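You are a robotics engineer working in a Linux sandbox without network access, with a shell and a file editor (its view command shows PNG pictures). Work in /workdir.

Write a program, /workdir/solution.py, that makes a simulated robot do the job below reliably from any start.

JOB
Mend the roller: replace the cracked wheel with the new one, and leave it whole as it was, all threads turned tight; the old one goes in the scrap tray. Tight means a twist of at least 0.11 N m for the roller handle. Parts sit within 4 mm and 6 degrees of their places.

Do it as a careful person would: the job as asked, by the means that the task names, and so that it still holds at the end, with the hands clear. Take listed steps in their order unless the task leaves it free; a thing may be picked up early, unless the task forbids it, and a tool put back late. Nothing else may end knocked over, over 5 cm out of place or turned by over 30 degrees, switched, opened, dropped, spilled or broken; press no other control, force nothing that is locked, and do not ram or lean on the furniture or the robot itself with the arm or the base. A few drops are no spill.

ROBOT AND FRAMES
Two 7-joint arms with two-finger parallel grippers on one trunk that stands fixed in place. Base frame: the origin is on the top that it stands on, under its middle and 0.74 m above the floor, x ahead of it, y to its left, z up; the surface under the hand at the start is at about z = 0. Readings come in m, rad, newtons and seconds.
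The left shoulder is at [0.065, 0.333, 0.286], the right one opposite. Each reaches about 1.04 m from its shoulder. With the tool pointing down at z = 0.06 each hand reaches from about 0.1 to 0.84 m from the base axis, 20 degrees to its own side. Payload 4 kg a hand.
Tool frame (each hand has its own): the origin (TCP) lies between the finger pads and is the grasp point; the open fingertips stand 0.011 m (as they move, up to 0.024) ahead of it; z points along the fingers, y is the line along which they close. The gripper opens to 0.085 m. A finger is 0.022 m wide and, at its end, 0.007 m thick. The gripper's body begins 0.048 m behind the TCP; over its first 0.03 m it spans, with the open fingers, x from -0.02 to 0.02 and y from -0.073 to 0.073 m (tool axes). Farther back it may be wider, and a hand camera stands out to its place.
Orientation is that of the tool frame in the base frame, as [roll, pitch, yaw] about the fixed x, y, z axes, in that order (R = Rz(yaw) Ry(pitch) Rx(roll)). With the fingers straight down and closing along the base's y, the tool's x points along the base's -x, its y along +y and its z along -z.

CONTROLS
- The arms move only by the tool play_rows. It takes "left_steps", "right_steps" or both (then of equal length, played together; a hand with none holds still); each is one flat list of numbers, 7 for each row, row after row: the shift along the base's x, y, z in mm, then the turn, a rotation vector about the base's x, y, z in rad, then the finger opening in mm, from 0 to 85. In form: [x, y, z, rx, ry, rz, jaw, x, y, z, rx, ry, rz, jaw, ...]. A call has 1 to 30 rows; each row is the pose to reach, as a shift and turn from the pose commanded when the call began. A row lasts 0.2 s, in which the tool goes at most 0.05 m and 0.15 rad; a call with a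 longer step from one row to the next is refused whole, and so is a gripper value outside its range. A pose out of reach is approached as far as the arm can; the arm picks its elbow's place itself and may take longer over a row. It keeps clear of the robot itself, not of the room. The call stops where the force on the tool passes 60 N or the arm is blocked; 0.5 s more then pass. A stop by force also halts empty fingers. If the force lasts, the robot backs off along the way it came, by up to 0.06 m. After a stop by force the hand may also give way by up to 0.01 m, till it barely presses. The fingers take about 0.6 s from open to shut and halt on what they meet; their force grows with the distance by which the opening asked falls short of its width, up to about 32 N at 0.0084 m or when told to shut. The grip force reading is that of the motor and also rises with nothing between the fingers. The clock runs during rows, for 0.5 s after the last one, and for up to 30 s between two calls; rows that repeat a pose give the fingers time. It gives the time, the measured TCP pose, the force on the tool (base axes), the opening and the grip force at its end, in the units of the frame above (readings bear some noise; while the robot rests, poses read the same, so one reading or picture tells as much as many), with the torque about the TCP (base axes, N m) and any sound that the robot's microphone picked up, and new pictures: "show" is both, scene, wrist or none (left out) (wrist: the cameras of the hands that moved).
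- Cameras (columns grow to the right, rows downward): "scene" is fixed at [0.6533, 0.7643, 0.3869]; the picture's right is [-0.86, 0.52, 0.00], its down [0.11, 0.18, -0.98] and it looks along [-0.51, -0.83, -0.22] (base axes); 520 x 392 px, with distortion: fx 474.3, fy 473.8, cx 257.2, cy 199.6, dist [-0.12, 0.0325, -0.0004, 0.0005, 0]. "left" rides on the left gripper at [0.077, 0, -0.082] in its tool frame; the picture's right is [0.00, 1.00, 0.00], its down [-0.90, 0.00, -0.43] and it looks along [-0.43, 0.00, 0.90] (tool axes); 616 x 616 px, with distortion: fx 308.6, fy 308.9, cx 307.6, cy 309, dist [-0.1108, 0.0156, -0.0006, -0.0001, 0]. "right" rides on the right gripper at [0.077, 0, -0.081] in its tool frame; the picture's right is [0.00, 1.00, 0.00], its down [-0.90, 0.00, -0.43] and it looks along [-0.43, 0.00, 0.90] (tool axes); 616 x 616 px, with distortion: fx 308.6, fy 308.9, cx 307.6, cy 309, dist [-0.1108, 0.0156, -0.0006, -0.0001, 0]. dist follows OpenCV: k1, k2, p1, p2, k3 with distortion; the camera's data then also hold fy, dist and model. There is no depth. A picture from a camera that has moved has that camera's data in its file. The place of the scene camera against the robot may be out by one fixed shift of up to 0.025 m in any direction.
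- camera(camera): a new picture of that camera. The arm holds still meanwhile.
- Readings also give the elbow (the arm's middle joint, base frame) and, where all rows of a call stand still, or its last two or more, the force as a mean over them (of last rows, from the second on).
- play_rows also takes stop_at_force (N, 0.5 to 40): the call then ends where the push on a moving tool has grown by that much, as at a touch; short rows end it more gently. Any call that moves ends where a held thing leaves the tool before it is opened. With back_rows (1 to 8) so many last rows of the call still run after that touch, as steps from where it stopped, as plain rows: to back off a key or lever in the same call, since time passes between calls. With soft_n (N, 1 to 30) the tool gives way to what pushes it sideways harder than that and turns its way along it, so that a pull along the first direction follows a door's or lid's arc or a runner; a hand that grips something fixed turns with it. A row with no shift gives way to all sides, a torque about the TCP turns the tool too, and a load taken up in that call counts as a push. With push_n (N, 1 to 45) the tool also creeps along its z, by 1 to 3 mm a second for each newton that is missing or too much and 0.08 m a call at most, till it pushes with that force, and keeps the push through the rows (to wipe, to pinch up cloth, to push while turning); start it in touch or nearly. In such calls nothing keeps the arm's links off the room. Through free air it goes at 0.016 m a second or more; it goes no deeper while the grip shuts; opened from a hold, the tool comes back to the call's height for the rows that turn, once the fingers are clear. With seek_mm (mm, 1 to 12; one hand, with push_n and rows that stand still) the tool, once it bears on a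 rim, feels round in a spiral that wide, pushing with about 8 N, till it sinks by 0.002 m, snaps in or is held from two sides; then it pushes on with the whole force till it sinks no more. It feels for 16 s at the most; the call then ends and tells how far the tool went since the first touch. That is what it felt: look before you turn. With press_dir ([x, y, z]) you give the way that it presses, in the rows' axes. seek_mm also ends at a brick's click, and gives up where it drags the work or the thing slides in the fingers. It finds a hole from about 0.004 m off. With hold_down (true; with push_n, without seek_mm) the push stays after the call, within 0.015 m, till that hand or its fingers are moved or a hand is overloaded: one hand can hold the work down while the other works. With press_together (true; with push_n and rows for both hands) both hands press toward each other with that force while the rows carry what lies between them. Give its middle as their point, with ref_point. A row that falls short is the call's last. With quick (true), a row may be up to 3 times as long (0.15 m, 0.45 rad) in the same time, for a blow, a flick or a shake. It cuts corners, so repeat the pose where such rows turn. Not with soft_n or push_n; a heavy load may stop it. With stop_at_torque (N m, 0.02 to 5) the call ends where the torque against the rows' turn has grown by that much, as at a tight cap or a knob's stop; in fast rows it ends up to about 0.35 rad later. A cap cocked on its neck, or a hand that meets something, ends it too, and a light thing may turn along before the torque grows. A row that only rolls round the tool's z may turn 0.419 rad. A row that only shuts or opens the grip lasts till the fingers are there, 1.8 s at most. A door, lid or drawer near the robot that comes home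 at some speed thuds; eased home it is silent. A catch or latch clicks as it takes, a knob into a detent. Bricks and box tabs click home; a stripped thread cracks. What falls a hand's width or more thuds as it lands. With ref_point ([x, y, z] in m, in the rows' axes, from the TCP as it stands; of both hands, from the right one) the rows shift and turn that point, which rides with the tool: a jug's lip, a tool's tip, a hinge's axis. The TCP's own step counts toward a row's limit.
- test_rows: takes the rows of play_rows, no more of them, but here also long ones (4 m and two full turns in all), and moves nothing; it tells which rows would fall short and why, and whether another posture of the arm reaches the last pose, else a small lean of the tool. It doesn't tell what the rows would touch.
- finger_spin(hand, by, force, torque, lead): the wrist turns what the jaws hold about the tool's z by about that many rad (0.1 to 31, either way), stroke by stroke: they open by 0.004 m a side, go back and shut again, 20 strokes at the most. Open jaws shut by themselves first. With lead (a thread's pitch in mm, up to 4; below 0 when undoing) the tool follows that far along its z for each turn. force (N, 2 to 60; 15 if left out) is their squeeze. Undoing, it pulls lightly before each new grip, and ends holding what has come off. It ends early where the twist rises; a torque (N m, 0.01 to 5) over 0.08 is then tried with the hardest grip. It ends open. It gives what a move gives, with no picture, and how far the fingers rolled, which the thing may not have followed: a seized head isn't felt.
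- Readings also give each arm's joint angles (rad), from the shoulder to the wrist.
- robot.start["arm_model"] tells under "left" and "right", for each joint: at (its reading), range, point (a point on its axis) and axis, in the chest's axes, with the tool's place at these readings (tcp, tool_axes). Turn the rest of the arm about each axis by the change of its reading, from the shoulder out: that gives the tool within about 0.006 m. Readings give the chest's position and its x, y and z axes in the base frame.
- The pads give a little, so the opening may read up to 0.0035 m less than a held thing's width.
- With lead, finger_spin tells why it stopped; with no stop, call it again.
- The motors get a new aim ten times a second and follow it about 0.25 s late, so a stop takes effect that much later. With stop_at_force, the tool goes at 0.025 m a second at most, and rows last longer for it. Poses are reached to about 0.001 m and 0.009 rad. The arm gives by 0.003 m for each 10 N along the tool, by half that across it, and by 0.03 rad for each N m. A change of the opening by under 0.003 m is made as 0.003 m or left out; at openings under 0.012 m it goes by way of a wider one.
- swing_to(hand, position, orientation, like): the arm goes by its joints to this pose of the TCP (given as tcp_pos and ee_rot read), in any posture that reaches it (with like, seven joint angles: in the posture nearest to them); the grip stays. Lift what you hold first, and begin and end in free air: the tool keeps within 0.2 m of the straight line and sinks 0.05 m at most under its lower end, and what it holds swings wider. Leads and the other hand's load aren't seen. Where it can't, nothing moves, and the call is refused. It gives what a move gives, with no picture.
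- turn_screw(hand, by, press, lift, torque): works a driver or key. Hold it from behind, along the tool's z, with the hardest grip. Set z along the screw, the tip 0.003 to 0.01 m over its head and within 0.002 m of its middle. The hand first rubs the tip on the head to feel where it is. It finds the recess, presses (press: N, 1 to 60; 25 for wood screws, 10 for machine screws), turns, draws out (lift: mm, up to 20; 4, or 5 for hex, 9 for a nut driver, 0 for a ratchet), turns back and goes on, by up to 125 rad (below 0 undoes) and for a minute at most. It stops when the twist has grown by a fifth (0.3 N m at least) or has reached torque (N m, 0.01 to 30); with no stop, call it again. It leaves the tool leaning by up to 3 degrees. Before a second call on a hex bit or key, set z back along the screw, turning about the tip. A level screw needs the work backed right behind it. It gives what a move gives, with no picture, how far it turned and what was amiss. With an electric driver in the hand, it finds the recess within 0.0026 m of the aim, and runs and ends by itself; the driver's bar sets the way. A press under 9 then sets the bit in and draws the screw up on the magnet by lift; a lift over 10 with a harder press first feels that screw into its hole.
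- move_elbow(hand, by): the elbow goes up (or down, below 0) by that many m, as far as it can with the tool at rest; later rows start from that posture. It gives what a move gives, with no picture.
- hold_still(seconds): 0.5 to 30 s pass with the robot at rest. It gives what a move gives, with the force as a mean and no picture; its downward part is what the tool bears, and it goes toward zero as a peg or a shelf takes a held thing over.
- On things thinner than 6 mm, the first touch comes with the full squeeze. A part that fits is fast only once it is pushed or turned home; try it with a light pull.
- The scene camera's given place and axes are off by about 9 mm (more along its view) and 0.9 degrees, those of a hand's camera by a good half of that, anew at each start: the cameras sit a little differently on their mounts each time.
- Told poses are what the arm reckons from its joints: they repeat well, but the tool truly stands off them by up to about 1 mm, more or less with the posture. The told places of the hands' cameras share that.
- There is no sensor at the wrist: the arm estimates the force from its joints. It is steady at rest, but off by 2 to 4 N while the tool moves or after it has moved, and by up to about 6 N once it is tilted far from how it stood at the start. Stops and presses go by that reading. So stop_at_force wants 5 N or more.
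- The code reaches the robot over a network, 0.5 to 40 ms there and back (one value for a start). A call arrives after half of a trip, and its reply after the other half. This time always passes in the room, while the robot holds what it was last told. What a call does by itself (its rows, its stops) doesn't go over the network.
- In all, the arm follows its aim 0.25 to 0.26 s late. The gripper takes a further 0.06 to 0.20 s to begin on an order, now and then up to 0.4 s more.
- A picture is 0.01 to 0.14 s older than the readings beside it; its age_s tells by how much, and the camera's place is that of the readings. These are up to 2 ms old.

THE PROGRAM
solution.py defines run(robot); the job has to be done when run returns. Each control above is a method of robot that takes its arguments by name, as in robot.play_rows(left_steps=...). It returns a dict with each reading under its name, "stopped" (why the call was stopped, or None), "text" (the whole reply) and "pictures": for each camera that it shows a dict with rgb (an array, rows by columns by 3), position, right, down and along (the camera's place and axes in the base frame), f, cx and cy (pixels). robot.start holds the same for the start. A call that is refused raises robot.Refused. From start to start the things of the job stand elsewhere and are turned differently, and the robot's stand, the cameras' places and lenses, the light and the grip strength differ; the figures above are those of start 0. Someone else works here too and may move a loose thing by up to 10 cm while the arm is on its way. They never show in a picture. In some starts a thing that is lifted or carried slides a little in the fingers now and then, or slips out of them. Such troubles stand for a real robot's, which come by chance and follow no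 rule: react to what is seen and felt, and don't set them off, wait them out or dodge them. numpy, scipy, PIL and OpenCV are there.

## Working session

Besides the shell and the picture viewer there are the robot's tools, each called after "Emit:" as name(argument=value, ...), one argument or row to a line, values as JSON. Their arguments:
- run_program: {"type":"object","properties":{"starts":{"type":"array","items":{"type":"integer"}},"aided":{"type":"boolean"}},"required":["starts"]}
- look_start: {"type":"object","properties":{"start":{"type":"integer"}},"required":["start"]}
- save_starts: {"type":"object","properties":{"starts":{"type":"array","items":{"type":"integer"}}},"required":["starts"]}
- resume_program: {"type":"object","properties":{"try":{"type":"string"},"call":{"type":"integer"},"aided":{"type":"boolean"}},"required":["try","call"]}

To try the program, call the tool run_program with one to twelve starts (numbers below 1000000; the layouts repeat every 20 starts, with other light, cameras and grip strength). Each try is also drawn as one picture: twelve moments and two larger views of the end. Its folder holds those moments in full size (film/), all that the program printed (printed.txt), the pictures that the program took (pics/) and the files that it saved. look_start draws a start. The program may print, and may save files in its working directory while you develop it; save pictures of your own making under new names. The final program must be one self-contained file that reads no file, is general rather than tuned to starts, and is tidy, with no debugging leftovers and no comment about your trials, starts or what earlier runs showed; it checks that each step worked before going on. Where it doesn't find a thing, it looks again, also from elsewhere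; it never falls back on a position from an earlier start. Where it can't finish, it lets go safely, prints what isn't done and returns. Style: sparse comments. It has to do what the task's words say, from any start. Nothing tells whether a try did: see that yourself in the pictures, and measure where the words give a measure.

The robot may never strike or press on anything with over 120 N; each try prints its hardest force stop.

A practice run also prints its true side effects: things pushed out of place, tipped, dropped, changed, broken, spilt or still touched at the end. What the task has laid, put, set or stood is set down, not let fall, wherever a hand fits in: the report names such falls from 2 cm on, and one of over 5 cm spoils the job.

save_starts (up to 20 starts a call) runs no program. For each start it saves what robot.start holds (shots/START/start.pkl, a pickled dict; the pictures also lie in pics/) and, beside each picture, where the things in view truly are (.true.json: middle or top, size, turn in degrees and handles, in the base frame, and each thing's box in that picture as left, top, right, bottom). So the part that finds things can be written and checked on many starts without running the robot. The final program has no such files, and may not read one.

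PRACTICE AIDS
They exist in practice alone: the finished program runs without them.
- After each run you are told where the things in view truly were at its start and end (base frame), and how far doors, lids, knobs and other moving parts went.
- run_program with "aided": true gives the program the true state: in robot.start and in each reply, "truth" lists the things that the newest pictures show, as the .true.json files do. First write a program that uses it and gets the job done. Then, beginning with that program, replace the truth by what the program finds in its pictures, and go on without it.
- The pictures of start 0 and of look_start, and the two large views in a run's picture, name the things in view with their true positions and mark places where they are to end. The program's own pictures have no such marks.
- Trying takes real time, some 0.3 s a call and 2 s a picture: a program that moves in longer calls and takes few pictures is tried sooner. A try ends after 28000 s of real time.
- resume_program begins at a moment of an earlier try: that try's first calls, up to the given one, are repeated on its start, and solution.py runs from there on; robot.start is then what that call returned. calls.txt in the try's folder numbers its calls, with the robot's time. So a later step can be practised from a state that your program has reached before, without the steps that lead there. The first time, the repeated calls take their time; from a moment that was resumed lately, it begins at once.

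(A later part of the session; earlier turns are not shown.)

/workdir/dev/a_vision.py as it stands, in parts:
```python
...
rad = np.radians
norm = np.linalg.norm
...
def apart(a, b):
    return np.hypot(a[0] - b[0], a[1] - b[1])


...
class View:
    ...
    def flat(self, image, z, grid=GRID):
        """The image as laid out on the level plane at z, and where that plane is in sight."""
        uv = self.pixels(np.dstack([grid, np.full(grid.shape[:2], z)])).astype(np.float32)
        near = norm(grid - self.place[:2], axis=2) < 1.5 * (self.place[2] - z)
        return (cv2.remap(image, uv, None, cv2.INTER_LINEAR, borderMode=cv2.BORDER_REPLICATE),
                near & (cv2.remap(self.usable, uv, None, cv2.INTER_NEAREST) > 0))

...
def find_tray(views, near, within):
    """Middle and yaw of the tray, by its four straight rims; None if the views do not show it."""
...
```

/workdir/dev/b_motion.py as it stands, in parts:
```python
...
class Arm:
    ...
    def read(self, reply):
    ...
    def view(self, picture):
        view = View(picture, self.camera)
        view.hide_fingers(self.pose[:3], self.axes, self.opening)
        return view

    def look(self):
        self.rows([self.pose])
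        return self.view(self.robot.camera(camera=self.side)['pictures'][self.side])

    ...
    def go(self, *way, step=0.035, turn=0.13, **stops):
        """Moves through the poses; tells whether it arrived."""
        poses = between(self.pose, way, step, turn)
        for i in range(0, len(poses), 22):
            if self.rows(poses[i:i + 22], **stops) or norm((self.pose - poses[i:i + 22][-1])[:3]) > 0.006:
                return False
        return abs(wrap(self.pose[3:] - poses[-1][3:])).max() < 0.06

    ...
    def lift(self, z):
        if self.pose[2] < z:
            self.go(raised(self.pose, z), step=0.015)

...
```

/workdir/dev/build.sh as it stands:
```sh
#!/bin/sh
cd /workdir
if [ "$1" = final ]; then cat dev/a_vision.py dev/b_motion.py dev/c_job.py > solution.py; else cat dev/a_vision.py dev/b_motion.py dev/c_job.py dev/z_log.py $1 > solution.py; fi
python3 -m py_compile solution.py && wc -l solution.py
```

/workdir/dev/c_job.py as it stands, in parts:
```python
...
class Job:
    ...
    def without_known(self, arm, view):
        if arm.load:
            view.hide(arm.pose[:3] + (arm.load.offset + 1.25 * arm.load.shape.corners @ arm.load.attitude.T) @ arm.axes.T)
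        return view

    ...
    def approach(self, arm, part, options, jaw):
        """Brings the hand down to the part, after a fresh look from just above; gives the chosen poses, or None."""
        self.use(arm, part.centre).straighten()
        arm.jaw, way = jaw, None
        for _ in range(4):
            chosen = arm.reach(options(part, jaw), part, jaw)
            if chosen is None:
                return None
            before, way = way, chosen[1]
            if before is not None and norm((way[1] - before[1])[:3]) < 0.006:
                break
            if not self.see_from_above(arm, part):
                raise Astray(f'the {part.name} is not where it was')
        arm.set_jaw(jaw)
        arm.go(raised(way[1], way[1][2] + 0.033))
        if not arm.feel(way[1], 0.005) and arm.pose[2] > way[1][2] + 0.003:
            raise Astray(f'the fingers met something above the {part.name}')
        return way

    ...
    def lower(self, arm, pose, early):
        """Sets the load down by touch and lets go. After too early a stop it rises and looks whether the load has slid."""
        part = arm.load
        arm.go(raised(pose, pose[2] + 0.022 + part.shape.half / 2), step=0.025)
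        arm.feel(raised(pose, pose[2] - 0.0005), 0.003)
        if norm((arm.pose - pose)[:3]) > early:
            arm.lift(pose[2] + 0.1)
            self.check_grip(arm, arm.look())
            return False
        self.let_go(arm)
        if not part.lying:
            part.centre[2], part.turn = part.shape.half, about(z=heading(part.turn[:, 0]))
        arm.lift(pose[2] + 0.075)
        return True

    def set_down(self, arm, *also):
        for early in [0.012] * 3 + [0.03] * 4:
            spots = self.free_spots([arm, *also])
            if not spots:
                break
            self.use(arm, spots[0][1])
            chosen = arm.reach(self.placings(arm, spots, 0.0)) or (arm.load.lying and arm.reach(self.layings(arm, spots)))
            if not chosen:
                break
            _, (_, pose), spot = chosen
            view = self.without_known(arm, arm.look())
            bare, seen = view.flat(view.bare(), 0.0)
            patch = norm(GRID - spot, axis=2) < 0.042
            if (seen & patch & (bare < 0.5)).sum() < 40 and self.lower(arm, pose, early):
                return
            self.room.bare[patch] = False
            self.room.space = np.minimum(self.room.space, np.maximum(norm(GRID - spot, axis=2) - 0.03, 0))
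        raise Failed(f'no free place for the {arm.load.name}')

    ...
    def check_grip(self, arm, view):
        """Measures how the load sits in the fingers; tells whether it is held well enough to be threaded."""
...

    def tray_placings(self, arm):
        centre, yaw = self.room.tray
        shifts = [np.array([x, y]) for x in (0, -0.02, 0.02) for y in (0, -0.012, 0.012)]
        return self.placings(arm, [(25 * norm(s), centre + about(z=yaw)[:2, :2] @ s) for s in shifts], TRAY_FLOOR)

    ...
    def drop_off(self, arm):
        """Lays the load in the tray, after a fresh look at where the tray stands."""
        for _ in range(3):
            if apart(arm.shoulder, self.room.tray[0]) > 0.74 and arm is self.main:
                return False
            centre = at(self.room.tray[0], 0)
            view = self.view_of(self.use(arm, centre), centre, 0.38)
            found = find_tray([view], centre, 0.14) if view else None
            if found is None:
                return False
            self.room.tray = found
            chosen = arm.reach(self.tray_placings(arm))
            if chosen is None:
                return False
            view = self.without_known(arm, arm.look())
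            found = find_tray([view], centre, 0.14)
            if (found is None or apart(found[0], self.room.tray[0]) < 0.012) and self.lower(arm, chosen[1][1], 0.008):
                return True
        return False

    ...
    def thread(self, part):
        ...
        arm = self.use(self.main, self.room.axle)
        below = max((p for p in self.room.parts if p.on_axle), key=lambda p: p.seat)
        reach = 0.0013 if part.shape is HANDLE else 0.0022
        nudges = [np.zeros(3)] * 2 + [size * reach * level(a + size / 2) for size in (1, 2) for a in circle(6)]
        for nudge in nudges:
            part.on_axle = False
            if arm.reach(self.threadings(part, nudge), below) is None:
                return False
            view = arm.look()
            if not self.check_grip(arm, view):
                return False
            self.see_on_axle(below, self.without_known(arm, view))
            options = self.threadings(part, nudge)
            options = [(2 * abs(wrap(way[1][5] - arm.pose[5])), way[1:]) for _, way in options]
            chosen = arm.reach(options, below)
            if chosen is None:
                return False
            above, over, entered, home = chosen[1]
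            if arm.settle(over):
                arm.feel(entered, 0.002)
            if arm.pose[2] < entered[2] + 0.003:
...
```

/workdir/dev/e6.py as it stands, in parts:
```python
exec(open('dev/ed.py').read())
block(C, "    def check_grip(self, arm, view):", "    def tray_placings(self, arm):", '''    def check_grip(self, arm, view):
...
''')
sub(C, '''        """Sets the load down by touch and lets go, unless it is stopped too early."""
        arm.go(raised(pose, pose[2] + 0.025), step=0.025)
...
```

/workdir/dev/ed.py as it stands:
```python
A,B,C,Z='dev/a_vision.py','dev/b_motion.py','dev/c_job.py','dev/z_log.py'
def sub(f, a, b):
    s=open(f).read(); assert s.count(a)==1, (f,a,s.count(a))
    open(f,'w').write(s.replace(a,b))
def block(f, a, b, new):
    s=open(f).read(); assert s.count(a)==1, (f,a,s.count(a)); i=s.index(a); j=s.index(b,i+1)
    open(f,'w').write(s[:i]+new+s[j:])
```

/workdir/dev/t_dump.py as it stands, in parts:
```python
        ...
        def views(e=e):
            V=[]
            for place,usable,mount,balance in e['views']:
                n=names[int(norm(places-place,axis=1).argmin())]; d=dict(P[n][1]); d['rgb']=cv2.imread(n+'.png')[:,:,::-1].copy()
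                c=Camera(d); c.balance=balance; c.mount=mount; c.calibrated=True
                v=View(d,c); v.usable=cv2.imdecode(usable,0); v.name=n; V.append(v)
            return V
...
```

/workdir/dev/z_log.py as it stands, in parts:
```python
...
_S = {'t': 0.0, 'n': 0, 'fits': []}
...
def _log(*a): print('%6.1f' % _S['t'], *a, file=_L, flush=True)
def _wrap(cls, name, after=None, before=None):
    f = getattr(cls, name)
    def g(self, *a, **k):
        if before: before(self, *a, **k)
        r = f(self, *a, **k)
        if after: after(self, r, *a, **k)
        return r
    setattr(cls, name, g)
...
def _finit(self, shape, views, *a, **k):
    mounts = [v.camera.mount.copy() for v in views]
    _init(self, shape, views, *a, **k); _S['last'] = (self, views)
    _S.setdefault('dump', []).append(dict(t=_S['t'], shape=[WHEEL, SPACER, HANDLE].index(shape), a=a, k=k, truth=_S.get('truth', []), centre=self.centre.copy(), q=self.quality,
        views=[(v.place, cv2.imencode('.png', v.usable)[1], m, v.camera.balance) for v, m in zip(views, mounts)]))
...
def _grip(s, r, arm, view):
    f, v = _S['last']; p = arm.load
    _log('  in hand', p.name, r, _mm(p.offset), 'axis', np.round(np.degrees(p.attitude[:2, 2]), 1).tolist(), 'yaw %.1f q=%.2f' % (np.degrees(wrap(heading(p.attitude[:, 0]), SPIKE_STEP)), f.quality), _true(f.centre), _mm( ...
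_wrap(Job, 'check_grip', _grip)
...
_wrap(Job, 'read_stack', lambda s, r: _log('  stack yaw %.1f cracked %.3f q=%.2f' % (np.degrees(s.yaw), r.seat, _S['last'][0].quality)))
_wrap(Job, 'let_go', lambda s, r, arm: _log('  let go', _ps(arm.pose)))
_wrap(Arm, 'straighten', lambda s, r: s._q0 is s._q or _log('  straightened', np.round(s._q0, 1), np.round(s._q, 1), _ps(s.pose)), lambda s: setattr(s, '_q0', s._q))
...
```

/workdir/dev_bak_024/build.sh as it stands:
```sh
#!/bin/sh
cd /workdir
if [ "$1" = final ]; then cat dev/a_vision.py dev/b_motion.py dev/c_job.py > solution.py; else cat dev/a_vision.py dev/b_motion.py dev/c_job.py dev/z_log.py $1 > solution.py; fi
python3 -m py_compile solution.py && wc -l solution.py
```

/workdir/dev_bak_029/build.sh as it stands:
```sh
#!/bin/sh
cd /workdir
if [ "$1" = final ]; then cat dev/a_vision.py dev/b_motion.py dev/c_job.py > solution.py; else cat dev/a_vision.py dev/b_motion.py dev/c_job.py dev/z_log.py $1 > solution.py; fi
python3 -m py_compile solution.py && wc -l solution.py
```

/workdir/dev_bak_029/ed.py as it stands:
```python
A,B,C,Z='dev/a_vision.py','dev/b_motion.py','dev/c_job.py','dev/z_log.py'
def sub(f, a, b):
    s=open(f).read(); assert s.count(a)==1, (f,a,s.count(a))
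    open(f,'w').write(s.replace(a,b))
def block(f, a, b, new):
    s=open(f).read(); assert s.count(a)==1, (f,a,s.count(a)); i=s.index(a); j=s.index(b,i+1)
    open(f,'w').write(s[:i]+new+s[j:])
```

Emit:
run_program(
  starts=[12132,41,45,46,55,60],
  aided=true,
)

```text
start 12132: the program ran to its end; ended at 799 s after 547 calls; force stops 0; side effects: none; picture: runs/030_start12132/film.png
truly, at the start (base frame, m): wheel middle [0.2, 0.052, 0.09], turned 180.0 degrees; spacer middle [0.2, 0.052, 0.102], turned 180.0 degrees; wheel middle [0.2, 0.052, 0.114], turned 180.0 degrees; spacer middle [0.2, 0.052, 0.126], turned 180.0 degrees; wheel middle [0.246, -0.058, 0.006], turned -113.0 degrees; spacer middle [0.2, 0.052, 0.149], turned 180.0 degrees; wheel middle [0.2, 0.052, 0.161], turned 180.0 degrees; spacer middle [0.2, 0.052, 0.173], turned 180.0 degrees; wheel middle [0.2, 0.052, 0.185], turned 180.0 degrees; roller handle middle [0.2, 0.052, 0.229], turned 180.0 degrees; cracked wheel middle [0.2, 0.052, 0.138], turned 180.0 degrees; scrap tray top [0.42, 0.032, 0.004], turned 180.0 degrees; dough roller axle middle [0.2, 0.052, 0.107], turned 180.0 degrees; scrap tray middle [0.42, 0.032, 0.013], turned 180.0 degrees
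truly, at the end (base frame, m): wheel middle [0.2, 0.052, 0.09], turned -179.0 degrees; spacer middle [0.2, 0.052, 0.102], turned -179.0 degrees; wheel middle [0.2, 0.052, 0.114], turned -179.0 degrees; spacer middle [0.2, 0.052, 0.126], turned -179.0 degrees; wheel middle [0.2, 0.052, 0.138], turned -35.0 degrees; spacer middle [0.2, 0.052, 0.149], turned 133.0 degrees; wheel middle [0.2, 0.052, 0.161], turned -142.0 degrees; spacer middle [0.2, 0.052, 0.173], turned 178.0 degrees; wheel middle [0.2, 0.052, 0.185], turned -178.0 degrees; roller handle middle [0.2, 0.052, 0.229], turned -50.0 degrees; cracked wheel middle [0.422, 0.036, 0.01], turned 161.0 degrees; scrap tray top [0.42, 0.032, 0.004], turned 180.0 degrees
the handle slipped from the fingers; looking again
The roller is mended and the cracked wheel lies in the scrap tray.
END sim 799 cpu 30 pics 63

start 41: the program ran to its end; ended at 234 s after 169 calls; force stops 0; side effects: none; picture: runs/030_start41/film.png
truly, at the start (base frame, m): wheel middle [0.198, -0.05, 0.09], turned -90.0 degrees; spacer middle [0.198, -0.05, 0.102], turned -90.0 degrees; wheel middle [0.198, -0.05, 0.114], turned -90.0 degrees; spacer middle [0.198, -0.05, 0.126], turned -90.0 degrees; wheel middle [0.181, -0.189, 0.006], turned 82.0 degrees; spacer middle [0.198, -0.05, 0.149], turned -90.0 degrees; wheel middle [0.198, -0.05, 0.161], turned -90.0 degrees; spacer middle [0.198, -0.05, 0.173], turned -90.0 degrees; wheel middle [0.198, -0.05, 0.185], turned -90.0 degrees; roller handle middle [0.198, -0.05, 0.229], turned -90.0 degrees; cracked wheel middle [0.198, -0.05, 0.138], turned -90.0 degrees; scrap tray top [0.218, 0.17, 0.004], turned -90.0 degrees; dough roller axle middle [0.198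, -0.05, 0.107], turned -90.0 degrees; leaflet middle [0.561, -0.383, 0.133], turned -74.0 degrees
truly, at the end (base frame, m): wheel middle [0.198, -0.05, 0.09], turned -90.0 degrees; spacer middle [0.198, -0.05, 0.102], turned -90.0 degrees; wheel middle [0.198, -0.05, 0.114], turned -90.0 degrees; spacer middle [0.198, -0.05, 0.126], turned -90.0 degrees; wheel middle [0.181, -0.189, 0.006], turned 82.0 degrees; spacer middle [0.198, -0.05, 0.149], turned -90.0 degrees; wheel middle [0.198, -0.05, 0.161], turned -90.0 degrees; spacer middle [0.198, -0.05, 0.173], turned -89.0 degrees; wheel middle [0.198, -0.05, 0.185], turned -89.0 degrees; roller handle middle [0.297, 0.021, 0.035], turned -44.0 degrees; cracked wheel middle [0.198, -0.05, 0.138], turned -90.0 degrees; scrap tray top [0.218, 0.17, 0.004], turned -90.0 degrees; leaflet middle [0.561, -0.383, 0.133], turned -74.0 degrees
Stopped: no free place for the handle. Not done: take off the handle; take off the wheel; take off the spacer; take off the wheel; take off the spacer; put the cracked wheel in the tray; put on the new wheel; put on the spacer; put on the wheel; put on the spacer; put on the wheel; screw the handle on tight.
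END sim 234 cpu 17 pics 26

start 45: the program ran to its end; ended at 227 s after 163 calls; force stops 0; side effects: none; picture: runs/030_start45/film.png
truly, at the start (base frame, m): wheel middle [0.198, 0.25, 0.09], turned -90.0 degrees; spacer middle [0.198, 0.25, 0.102], turned -90.0 degrees; wheel middle [0.198, 0.25, 0.114], turned -90.0 degrees; spacer middle [0.198, 0.25, 0.126], turned -90.0 degrees; wheel middle [0.271, 0.093, 0.006], turned -90.0 degrees; spacer middle [0.198, 0.25, 0.149], turned -90.0 degrees; wheel middle [0.198, 0.25, 0.161], turned -90.0 degrees; spacer middle [0.198, 0.25, 0.173], turned -90.0 degrees; wheel middle [0.198, 0.25, 0.185], turned -90.0 degrees; roller handle middle [0.198, 0.25, 0.229], turned -90.0 degrees; cracked wheel middle [0.198, 0.25, 0.138], turned -90.0 degrees; scrap tray top [0.218, 0.47, 0.004], turned -90.0 degrees; leaflet middle [0.506, -0.003, 0.133], turned -108.0 degrees; dough roller axle middle [0.198, 0.25, 0.107], turned -90.0 degrees; scrap tray middle [0.218, 0.47, 0.013], turned -90.0 degrees
truly, at the end (base frame, m): wheel middle [0.198, 0.25, 0.09], turned -88.0 degrees; spacer middle [0.198, 0.25, 0.102], turned -88.0 degrees; wheel middle [0.198, 0.25, 0.114], turned -88.0 degrees; spacer middle [0.198, 0.25, 0.126], turned -88.0 degrees; wheel middle [0.271, 0.093, 0.006], turned -90.0 degrees; spacer middle [0.198, 0.25, 0.149], turned -88.0 degrees; wheel middle [0.198, 0.25, 0.161], turned -88.0 degrees; spacer middle [0.198, 0.25, 0.173], turned -88.0 degrees; wheel middle [0.198, 0.25, 0.185], turned -88.0 degrees; roller handle middle [0.442, 0.27, 0.035], turned 122.0 degrees; cracked wheel middle [0.198, 0.25, 0.138], turned -88.0 degrees; scrap tray top [0.218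, 0.47, 0.004], turned -90.0 degrees; dough roller axle middle [0.198, 0.25, 0.107], turned -89.0 degrees; leaflet middle [0.506, -0.003, 0.133], turned -108.0 degrees; scrap tray middle [0.218, 0.47, 0.013], turned -90.0 degrees
Stopped: no free place for the handle. Not done: take off the handle; take off the wheel; take off the spacer; take off the wheel; take off the spacer; put the cracked wheel in the tray; put on the new wheel; put on the spacer; put on the wheel; put on the spacer; put on the wheel; screw the handle on tight.
END sim 227 cpu 16 pics 26

start 46: the program ran to its end; ended at 740 s after 502 calls; force stops 0; side effects: none; picture: runs/030_start46/film.png
truly, at the start (base frame, m): wheel middle [0.5, -0.052, 0.09], turned 0.0 degrees; spacer middle [0.5, -0.052, 0.102], turned 0.0 degrees; wheel middle [0.5, -0.052, 0.114], turned 0.0 degrees; spacer middle [0.5, -0.052, 0.126], turned 0.0 degrees; wheel middle [0.732, -0.018, 0.006], turned 19.0 degrees; spacer middle [0.5, -0.052, 0.149], turned 0.0 degrees; wheel middle [0.5, -0.052, 0.161], turned 0.0 degrees; spacer middle [0.5, -0.052, 0.173], turned 0.0 degrees; wheel middle [0.5, -0.052, 0.185], turned 0.0 degrees; roller handle middle [0.5, -0.052, 0.229], turned 0.0 degrees; cracked wheel middle [0.5, -0.052, 0.138], turned 0.0 degrees; scrap tray top [0.28, -0.032, 0.004], turned 0.0 degrees; dough roller axle middle [0.5, -0.052, 0.107], turned 0.0 degrees; scrap tray middle [0.28, -0.032, 0.013], turned 0.0 degrees
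truly, at the end (base frame, m): wheel middle [0.5, -0.052, 0.09], turned 2.0 degrees; spacer middle [0.5, -0.052, 0.102], turned 2.0 degrees; wheel middle [0.5, -0.052, 0.114], turned 2.0 degrees; spacer middle [0.5, -0.052, 0.126], turned 2.0 degrees; wheel middle [0.5, -0.052, 0.138], turned 2.0 degrees; spacer middle [0.5, -0.052, 0.149], turned 38.0 degrees; wheel middle [0.5, -0.052, 0.161], turned 1.0 degrees; spacer middle [0.5, -0.052, 0.173], turned 19.0 degrees; wheel middle [0.5, -0.052, 0.185], turned 1.0 degrees; roller handle middle [0.5, -0.052, 0.229], turned -154.0 degrees; cracked wheel middle [0.284, -0.029, 0.01], turned 54.0 degrees; scrap tray top [0.28, -0.032, 0.004], turned 0.0 degrees
The roller is mended and the cracked wheel lies in the scrap tray.
END sim 740 cpu 29 pics 57

start 55: the program ran to its end; ended at 266 s after 204 calls; force stops 0; side effects: none; picture: runs/030_start55/film.png
truly, at the start (base frame, m): wheel middle [0.198, 0.3, 0.09], turned -90.0 degrees; spacer middle [0.198, 0.3, 0.102], turned -90.0 degrees; wheel middle [0.198, 0.3, 0.114], turned -90.0 degrees; spacer middle [0.198, 0.3, 0.126], turned -90.0 degrees; wheel middle [0.318, 0.268, 0.006], turned 131.0 degrees; spacer middle [0.198, 0.3, 0.149], turned -90.0 degrees; wheel middle [0.198, 0.3, 0.161], turned -90.0 degrees; spacer middle [0.198, 0.3, 0.173], turned -90.0 degrees; wheel middle [0.198, 0.3, 0.185], turned -90.0 degrees; roller handle middle [0.198, 0.3, 0.229], turned -90.0 degrees; cracked wheel middle [0.198, 0.3, 0.138], turned -90.0 degrees; scrap tray top [0.218, 0.52, 0.004], turned -90.0 degrees; dough roller axle middle [0.198, 0.3, 0.107], turned -90.0 degrees
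truly, at the end (base frame, m): wheel middle [0.198, 0.3, 0.09], turned -89.0 degrees; spacer middle [0.198, 0.3, 0.102], turned -89.0 degrees; wheel middle [0.198, 0.3, 0.114], turned -89.0 degrees; spacer middle [0.198, 0.3, 0.126], turned -89.0 degrees; wheel middle [0.318, 0.268, 0.006], turned 131.0 degrees; spacer middle [0.198, 0.3, 0.149], turned -89.0 degrees; wheel middle [0.198, 0.3, 0.161], turned -89.0 degrees; spacer middle [0.198, 0.3, 0.173], turned -89.0 degrees; wheel middle [0.198, 0.3, 0.185], turned -89.0 degrees; roller handle middle [0.096, -0.065, 0.035], turned 99.0 degrees; cracked wheel middle [0.198, 0.3, 0.138], turned -89.0 degrees; scrap tray top [0.218, 0.52, 0.004], turned -90.0 degrees; dough roller axle middle [0.198, 0.3, 0.107], turned -89.0 degrees
Stopped: no free place for the handle. Not done: take off the handle; take off the wheel; take off the spacer; take off the wheel; take off the spacer; put the cracked wheel in the tray; put on the new wheel; put on the spacer; put on the wheel; put on the spacer; put on the wheel; screw the handle on tight.
END sim 266 cpu 17 pics 26

start 60: the program ran to its end; ended at 727 s after 494 calls; force stops 0; side effects: none; picture: runs/030_start60/film.png
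truly, at the start (base frame, m): wheel middle [0.2, 0.052, 0.09], turned 180.0 degrees; spacer middle [0.2, 0.052, 0.102], turned 180.0 degrees; wheel middle [0.2, 0.052, 0.114], turned 180.0 degrees; spacer middle [0.2, 0.052, 0.126], turned 180.0 degrees; wheel middle [0.293, -0.047, 0.006], turned 76.0 degrees; spacer middle [0.2, 0.052, 0.149], turned 180.0 degrees; wheel middle [0.2, 0.052, 0.161], turned 180.0 degrees; spacer middle [0.2, 0.052, 0.173], turned 180.0 degrees; wheel middle [0.2, 0.052, 0.185], turned 180.0 degrees; roller handle middle [0.2, 0.052, 0.229], turned 180.0 degrees; cracked wheel middle [0.2, 0.052, 0.138], turned 180.0 degrees; scrap tray top [0.42, 0.032, 0.004], turned 180.0 degrees; dough roller axle middle [0.2, 0.052, 0.107], turned 180.0 degrees; scrap tray middle [0.42, 0.032, 0.013], turned 180.0 degrees
truly, at the end (base frame, m): wheel middle [0.2, 0.052, 0.09], turned -179.0 degrees; spacer middle [0.2, 0.052, 0.102], turned -179.0 degrees; wheel middle [0.2, 0.052, 0.114], turned -179.0 degrees; spacer middle [0.2, 0.052, 0.126], turned -179.0 degrees; wheel middle [0.2, 0.052, 0.138], turned 73.0 degrees; spacer middle [0.2, 0.052, 0.149], turned -179.0 degrees; wheel middle [0.2, 0.052, 0.161], turned -179.0 degrees; spacer middle [0.2, 0.052, 0.173], turned -120.0 degrees; wheel middle [0.2, 0.052, 0.185], turned -143.0 degrees; roller handle middle [0.2, 0.052, 0.229], turned -166.0 degrees; cracked wheel middle [0.425, 0.036, 0.01], turned -156.0 degrees; scrap tray top [0.42, 0.032, 0.004], turned 180.0 degrees
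The roller is mended and the cracked wheel lies in the scrap tray.
END sim 727 cpu 27 pics 57
```

```bash
cd /workdir && for s in 41 45 55; do echo == $s; sed -n '/SPOIL/,$p' runs/030_start$s/log.txt | cut -c1-150 | head -22; done; for s in 12132 46 60; do echo == $s; grep -A4 "SPOIL" runs/030_start$s/log.txt | grep -v reach | cut -c1-150; done
```

```text
== 41
 156.7 SPOIL handle [1.1, -0.1, 22.7] 19 -12
 156.7 SET_DOWN ['left']
 160.5   reach l 288 c=0.77 [359.7, -16.1, 249.9] [-0.1, 11.7, -90.4] q=[0.5, 0.3, -0.4, 1.7, -0.0, 1.0, 0.8]
 163.8   reach l 288 c=0.69 [311.7, -175.9, 250.1] [0.2, 11.3, -90.0] q=[0.9, 0.6, -0.3, 1.3, 0.1, 1.1, 0.4]
 167.9   reach l 288 c=1.03 [391.9, 111.8, 250.0] [-0.1, 11.2, -89.9] q=[0.2, 0.2, -0.3, 1.8, -0.1, 1.0, 1.1]
 171.1   reach l 288 c=1.20 [488.0, -32.5, 249.5] [0.2, 11.4, -90.0] q=[0.4, 0.6, -0.3, 1.3, 0.0, 1.2, 0.9]
 174.3   reach l 288 c=1.42 [409.2, -112.2, 250.5] [-0.2, 11.4, -119.7] q=[0.6, 0.6, -0.4, 1.2, 0.1, 1.3, 1.2]
 178.0   reach l 288 c=1.51 [520.1, 95.9, 249.8] [0.3, 11.1, -90.4] q=[0.2, 0.5, -0.3, 1.4, -0.0, 1.2, 1.2]
 181.3   reach l 288 c=1.48 [390.7, 239.8, 250.2] [-0.4, 11.7, -59.8] q=[-0.1, 0.1, -0.2, 2.0, -0.2, 1.0, 1.0]
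 182.0 WITHDRAW []
 182.0 SET_DOWN ['left']
 186.7   reach l 288 c=1.65 [54.9, -145.2, 250.1] [0.1, 11.3, -59.9] q=[1.1, 0.4, -0.7, 1.6, 0.5, 1.1, -1.0]
 192.3   reach l 288 c=1.88 [615.1, -15.6, 250.2] [0.1, 11.3, -59.9] q=[0.2, 0.8, -0.7, 0.9, 0.4, 1.3, 0.3]
 195.9   reach l 288 c=1.94 [502.6, 207.3, 249.6] [0.0, 11.3, -59.9] q=[-0.4, 0.5, -0.9, 1.7, 0.3, 1.0, 0.6]
 200.5   reach l 288 c=1.95 [326.5, -96.4, 249.8] [-0.1, 11.3, -60.3] q=[0.5, 0.5, -0.8, 1.6, 0.4, 1.0, -0.3]
 203.8   reach l 288 c=2.02 [424.7, 31.9, 249.6] [-0.1, 11.6, -90.0] q=[-0.1, 0.6, -1.0, 1.6, 0.4, 1.1, 0.6]
 206.9   reach r 114 c=0.79 [386.6, -599.7, 419.7] [-0.4, 0.1, 97.6] q=[0.0, 0.4, 1.2, 1.2, -0.4, 1.8, 2.7]
 210.0   reach l 288 c=2.11 [295.0, -272.3, 250.4] [0.0, 11.1, -90.0] q=[0.9, 0.8, -0.8, 1.0, 0.5, 1.3, 0.1]
 214.0   reach l 288 c=2.18 [296.4, 31.6, 249.7] [-0.1, 11.6, -90.0] q=[-0.1, 0.3, -1.1, 1.9, 0.2, 0.9, 0.5]
 223.9   ! l stopped in row 18 (left hand): the force on the tool changed by as much as was asked; the commanded pose now lies on the row's line, as f
 224.8   ! l stopped in row 2 (left hand): the force on the tool changed by as much as was asked; the commanded pose now lies on the row's line, as fa
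 226.0   let go [297.0, 31.9, 58.8] [-0.1, 11.6, -90.0]
== 45
 151.6 SPOIL handle [0.3, -0.1, 21.6] 15 -18
 151.6 SET_DOWN ['right']
 155.1   reach r 144 c=0.78 [357.7, 221.9, 251.3] [-0.2, 19.0, 0.0] q=[1.6, 0.8, 0.9, 1.1, -0.4, 1.3, -0.9]
 159.0   reach r 144 c=1.08 [181.6, -3.7, 251.2] [0.1, 18.7, 30.0] q=[2.6, -0.0, 1.2, 2.1, 0.4, 0.8, -1.1]
 161.7   reach r 144 c=1.23 [133.8, 108.7, 250.4] [-0.1, 19.2, 30.1] q=[2.4, 0.4, 1.0, 1.8, -0.1, 0.9, -0.8]
 165.2   reach r 144 c=1.48 [294.5, -35.9, 251.2] [-0.3, 18.8, 30.2] q=[2.1, 0.0, 1.2, 2.1, 0.2, 0.7, -0.6]
 169.9   reach r 144 c=1.96 [9.0, 156.6, 251.1] [0.3, 19.0, 120.0] q=[2.1, 0.3, 0.7, 1.8, -0.5, 0.9, 0.9]
 173.9   reach r 144 c=2.62 [296.8, 171.1, 250.5] [-0.1, 18.8, 90.1] q=[1.6, 0.5, 0.8, 1.6, -0.7, 1.0, 1.0]
 178.2   reach r 144 c=2.76 [-71.0, 252.2, 251.9] [-0.2, 19.5, 119.7] q=[2.1, 0.6, 0.6, 1.4, -0.6, 1.0, 0.7]
 178.9 WITHDRAW []
 178.9 SET_DOWN ['right']
 182.9   reach r 144 c=2.94 [233.2, -83.8, 250.9] [0.1, 18.7, 120.2] q=[1.6, -0.0, 1.0, 2.1, -0.4, 1.0, 1.7]
 187.4   reach r 144 c=3.10 [342.7, 299.8, 250.7] [-0.0, 18.5, 60.0] q=[1.6, 0.9, 1.1, 1.0, -0.8, 1.3, 0.3]
 190.5   reach r 144 c=3.22 [389.9, 140.3, 250.9] [-0.0, 19.1, 30.1] q=[1.7, 0.8, 1.3, 1.5, -0.8, 1.1, 0.1]
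 195.7   reach r 144 c=3.37 [85.0, 172.3, 251.3] [0.1, 18.9, 29.7] q=[2.3, 0.5, 0.9, 1.6, -0.1, 1.0, -0.9]
 201.2   reach r 144 c=3.49 [-69.3, 125.6, 250.5] [-0.3, 18.9, 150.2] q=[1.8, 0.3, 0.1, 1.7, -0.4, 0.9, 1.2]
 206.7   reach r 144 c=3.75 [357.5, 59.9, 250.7] [0.2, 18.8, 30.3] q=[1.6, 0.4, 0.8, 1.8, -0.2, 0.8, -0.2]
 210.5   reach r 144 c=3.77 [422.5, 270.8, 250.7] [-0.1, 18.8, -0.2] q=[1.4, 1.0, 0.8, 0.6, -0.4, 1.5, -0.9]
 220.6   ! r stopped in row 19 (right hand): the force on the tool changed by as much as was asked; the commanded pose now lies on the row's line, as 
 221.6   ! r stopped in row 3 (right hand): the force on the tool changed by as much as was asked; the commanded pose now lies on the row's line, as f
 222.7   let go [422.6, 270.9, 58.8] [-0.1, 18.8, -0.2]
== 55
 197.4 SPOIL handle [0.0, -0.6, 22.3] 15 -9
 197.4 SET_DOWN ['right']
 200.0   reach r 144 c=0.73 [262.8, 141.7, 252.5] [0.0, 8.8, 0.2] q=[1.6, 0.5, 0.6, 1.4, -0.2, 1.2, -1.0]
 203.3   reach r 144 c=1.05 [151.1, 77.1, 253.0] [-0.1, 8.5, 30.0] q=[1.8, 0.3, 0.5, 1.8, -0.0, 1.0, -0.8]
 206.5   reach r 144 c=1.22 [295.8, 12.7, 252.5] [-0.2, 8.8, 30.0] q=[1.5, 0.2, 0.5, 1.8, -0.1, 1.0, -0.4]
 209.3   reach r 144 c=1.45 [183.4, -52.0, 251.8] [-0.0, 8.5, 30.0] q=[1.7, -0.0, 0.4, 2.1, 0.1, 1.0, -0.8]
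 213.0   reach r 144 c=1.91 [38.2, 157.1, 252.4] [0.1, 8.4, 30.0] q=[1.9, 0.4, 0.3, 1.5, -0.0, 1.1, -1.1]
 216.7   reach r 144 c=2.02 [231.1, 61.0, 252.9] [-0.0, 8.8, 30.0] q=[1.5, 0.3, 0.4, 1.8, 0.0, 1.0, -0.6]
 220.1   reach r 144 c=2.04 [296.3, -99.4, 252.8] [0.3, 8.7, 59.9] q=[1.2, 0.0, 0.4, 2.1, -0.1, 0.9, 0.4]
 220.8 WITHDRAW []
 220.8 SET_DOWN ['right']
 223.8   reach r 144 c=2.27 [376.9, 156.5, 252.1] [-0.1, 8.8, 60.0] q=[1.2, 0.6, 0.4, 1.3, -0.3, 1.2, 0.3]
 227.1   reach r 144 c=2.18 [328.8, 92.0, 252.2] [0.1, 8.5, 90.3] q=[1.1, 0.4, 0.3, 1.5, -0.2, 1.1, 0.8]
 230.4   reach r 144 c=2.46 [183.6, 156.9, 252.2] [-0.1, 8.6, 59.8] q=[1.6, 0.4, 0.4, 1.6, -0.1, 1.1, -0.2]
 234.5   reach r 144 c=3.70 [-55.0, 173.1, 252.2] [0.2, 8.9, 119.9] q=[1.8, 0.4, 0.1, 1.5, -0.1, 1.1, 0.4]
 238.5   reach r 144 c=3.81 [105.2, 207.3, 252.5] [-0.4, 8.4, 180.0] q=[1.3, 0.6, -0.1, 1.2, -0.1, 1.3, 1.7]
 244.1   reach r 144 c=4.31 [407.6, 236.4, 252.8] [0.0, 8.5, 60.3] q=[1.2, 0.8, 0.4, 0.8, -0.3, 1.4, 0.2]
 249.9   reach r 144 c=5.37 [105.7, -65.2, 252.5] [-0.0, 8.6, 179.9] q=[1.1, 0.0, -0.2, 2.1, -0.2, 1.1, 2.0]
 260.2   ! r stopped in row 19 (right hand): the force on the tool changed by as much as was asked; the commanded pose now lies on the row's line, as 
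 261.1   ! r stopped in row 2 (right hand): the force on the tool changed by as much as was asked; the commanded pose now lies on the row's line, as f
 262.2   let go [105.7, -65.2, 58.3] [-0.1, 8.6, 179.8]
== 12132
 207.1 SPOIL spacer [-0.4, 0.0, 20.7] 8 -12
 207.1 SET_DOWN ['right']
 218.8   let go [406.0, 188.9, 26.1] [0.1, 12.3, 30.0]
--
 235.7 SPOIL wheel [-0.2, -0.0, 11.5] 9 8
 235.7 SET_DOWN ['right']
 245.7   let go [472.4, -145.3, 21.1] [-0.0, -8.1, 60.0]
 247.4 PARK ['spacer']
--
 363.9 SPOIL spacer [0.0, -0.0, 19.4] 12 -12
 363.9 THREAD ['spacer']
 368.6   in hand spacer True [1.0, -0.4, 19.4] axis [12.1, 0.2] yaw 0.1 q=1.00 | T spacer [185.0, 7.0, 220.0] -10 12 [184.5, 7.1, 220.3]
 368.6   fit axle new wheel 1 [199.3, 51.2, 137.4] yaw -0.3 tilt 0.1 q=1.00 | T wheel [200.0, 52.0, 138.0] 0 0
--
 506.0 SPOIL handle [0.0, -0.0, 20.6] 23 13
 506.0 THREAD ['handle']
 507.8   ! r stopped in row 6 (right hand): the held thing left the tool; the commanded pose is now the measured one ['heard: thud'] [286.9, 152.9, 25
 509.3 RECOVER ['handle']
 509.3 SEARCH ['handle', '']
--
 560.4 SPOIL handle [-0.2, 0.0, 18.1] 13 -13
 560.4 SET_DOWN ['right', 'right']
 570.5   ! r stopped in row 11 (right hand): the force on the tool changed by as much as was asked; the commanded pose now lies on the row's line, as 
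 571.5   ! r stopped in row 3 (right hand): the force on the tool changed by as much as was asked; the commanded pose now lies on the row's line, as f
== 46
 186.3 SPOIL wheel [0.3, 0.0, 11.0] 7 -15
 186.3 SET_DOWN ['right']
 196.0   let go [567.0, -193.9, 22.1] [0.2, 14.3, -0.0]
 197.8 PARK ['spacer']
--
 237.8 SPOIL wheel [-0.4, 0.0, 10.9] 12 -10
 237.8 SET_DOWN ['right']
 247.7   let go [392.4, 126.0, 21.7] [-0.1, 10.0, -0.2]
 249.4 PARK ['spacer']
--
 275.8 SPOIL spacer [0.3, -0.0, 21.1] 8 -13
 275.8 SET_DOWN ['right']
 284.5   ! r stopped in row 9 (right hand): the force on the tool changed by as much as was asked; the commanded pose now lies on the row's line, as f
 286.3   let go [677.1, -146.3, 26.0] [-0.1, 13.3, 0.2]
--
 341.6 SPOIL new wheel [0.7, 0.0, 17.3] 11 -18
 341.6 THREAD ['new wheel']
 346.3   in hand new wheel False [0.1, -0.4, 18.5] axis [11.8, 1.2] yaw 0.6 q=0.36 | T wheel [465.0, -79.0, 223.0] -1 17 [465.4, -78.3, 221.7]
 346.3 SET_DOWN ['right']
--
 371.1 SPOIL new wheel [0.2, 0.0, 15.2] 12 -20
 371.1 THREAD ['new wheel']
 375.8   in hand new wheel True [0.3, -0.4, 15.1] axis [-0.9, 0.1] yaw -0.1 q=0.80 | T wheel [462.0, -79.0, 221.0] -1 17 [462.1, -78.7, 220.2]
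 375.8   fit axle spacer 1 [500.0, -51.3, 125.8] yaw -4.6 tilt 0.0 q=1.00 | T spacer [500.0, -52.0, 126.0] 0 0
== 60
 153.2 SPOIL handle [-1.4, -0.8, 21.8] 13 -7
 153.2 SET_DOWN ['right']
 161.4   ! r stopped in row 12 (right hand): the force on the tool changed by as much as was asked; the commanded pose now lies on the row's line, as 
 162.5   ! r stopped in row 3 (right hand): the force on the tool changed by as much as was asked; the commanded pose now lies on the row's line, as f
--
 281.3 SPOIL spacer [0.1, -0.0, 20.2] 6 -14
 281.3 SET_DOWN ['right']
 290.9   let go [70.4, 138.7, 26.5] [0.0, 14.3, 59.8]
 292.6 SCRAP ['cracked wheel']
--
 310.6 SPOIL cracked wheel [-0.4, 0.0, 11.1] 8 8
 310.6 DROP_OFF ['right']
 315.6   tray 1 ([424.0, 34.0], 0)
--
 342.4 SPOIL new wheel [-0.4, 0.0, 16.3] 10 -6
 342.4 THREAD ['new wheel']
 345.8   in hand new wheel True [-1.7, 0.3, 17.3] axis [0.3, 0.1] yaw -0.2 q=0.89 | T wheel [185.0, 5.0, 222.0] 0 5 [185.1, 4.6, 220.4]
 345.8   fit axle spacer 1 [200.4, 51.5, 125.8] yaw 0.0 tilt 0.1 q=0.83 | T spacer [200.0, 52.0, 126.0] 0 0
--
 376.6 SPOIL spacer [-0.5, 0.0, 19.3] 6 -15
 376.6 THREAD ['spacer']
 380.5   in hand spacer True [-1.9, -0.1, 21.4] axis [15.0, 0.5] yaw 0.1 q=0.95 | T spacer [160.0, 22.0, 226.0] -12 15 [160.5, 22.5, 223.4]
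 380.5   fit axle new wheel 1 [200.4, 51.8, 137.4] yaw -0.2 tilt 0.1 q=0.99 | T wheel [200.0, 52.0, 138.0] 0 0
```

```bash
cd /workdir && python3 - <<'E'
exec(open('dev/ed.py').read())
sub(C, '''        """Sets the load down by touch and lets go. After too early a stop it rises and looks whether the load has slid."""''',
       '''        """Sets the load down by touch and lets go, unless it is stopped too early."""''')
sub(C, '''            arm.lift(pose[2] + 0.1)
            self.check_grip(arm, arm.look())
''', '''            arm.lift(pose[2] + 0.1)
''')
sub(C, '''        for early in [0.012] * 3 + [0.03] * 4:
            spots''', '''        for wary in [True] * 4 + [False] * 4:
            spots''')
sub(C, '''            view = self.without_known(arm, arm.look())
            bare, seen = view.flat(view.bare(), 0.0)
''', '''            view = arm.look()
            if self.has_slid(arm, view) and wary:
                continue
            bare, seen = self.without_known(arm, view).flat(view.bare(), 0.0)
''')
sub(C, "self.lower(arm, pose, early)", "self.lower(arm, pose, 0.012 if wary else 0.03)")
sub(C, '''    def tray_placings(self, arm):''', '''    def has_slid(self, arm, view):
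        part = arm.load
        offset, axis = part.offset, part.attitude[:, 2]
        self.check_grip(arm, view)
        return norm(part.offset - offset) > 0.005 or part.attitude[:, 2] @ axis < np.cos(rad(6))

    def tray_placings(self, arm):''')
sub(C, '''            view = self.without_known(arm, arm.look())
            found = find_tray([view], centre, 0.14)
            if (found is None''', '''            view = arm.look()
            if self.has_slid(arm, view):
                continue
            found = find_tray([self.without_known(arm, view)], centre, 0.14)
            if (found is None''')
sub(C, '''        for _ in range(3):
            if apart(arm.shoulder, self.room.tray[0]) > 0.74''', '''        for _ in range(4):
            if apart(arm.shoulder, self.room.tray[0]) > 0.74''')
sub(Z, "_wrap(Job, 'let_go',", "_wrap(Job, 'has_slid', lambda s, r, arm, v: r and _log('  SLID'))\n_wrap(Job, 'let_go',")
sub(Z, "    f, v = _S['last']; p = arm.load\n", "    p = arm.load; f, v = min(_S['recent'], key=lambda fv: norm((fv[0].centre - arm.pose[:3]) @ arm.axes - p.offset))\n")
sub(Z, "_S['last'] = (self, views)\n", "_S['last'] = (self, views); _S['recent'] = [fv for fv in _S.get('recent', []) if fv[1][0] is views[0]] + [(self, views)]\n")
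E
dev/build.sh dev/z_slide.py
```

```text
1661 solution.py
```

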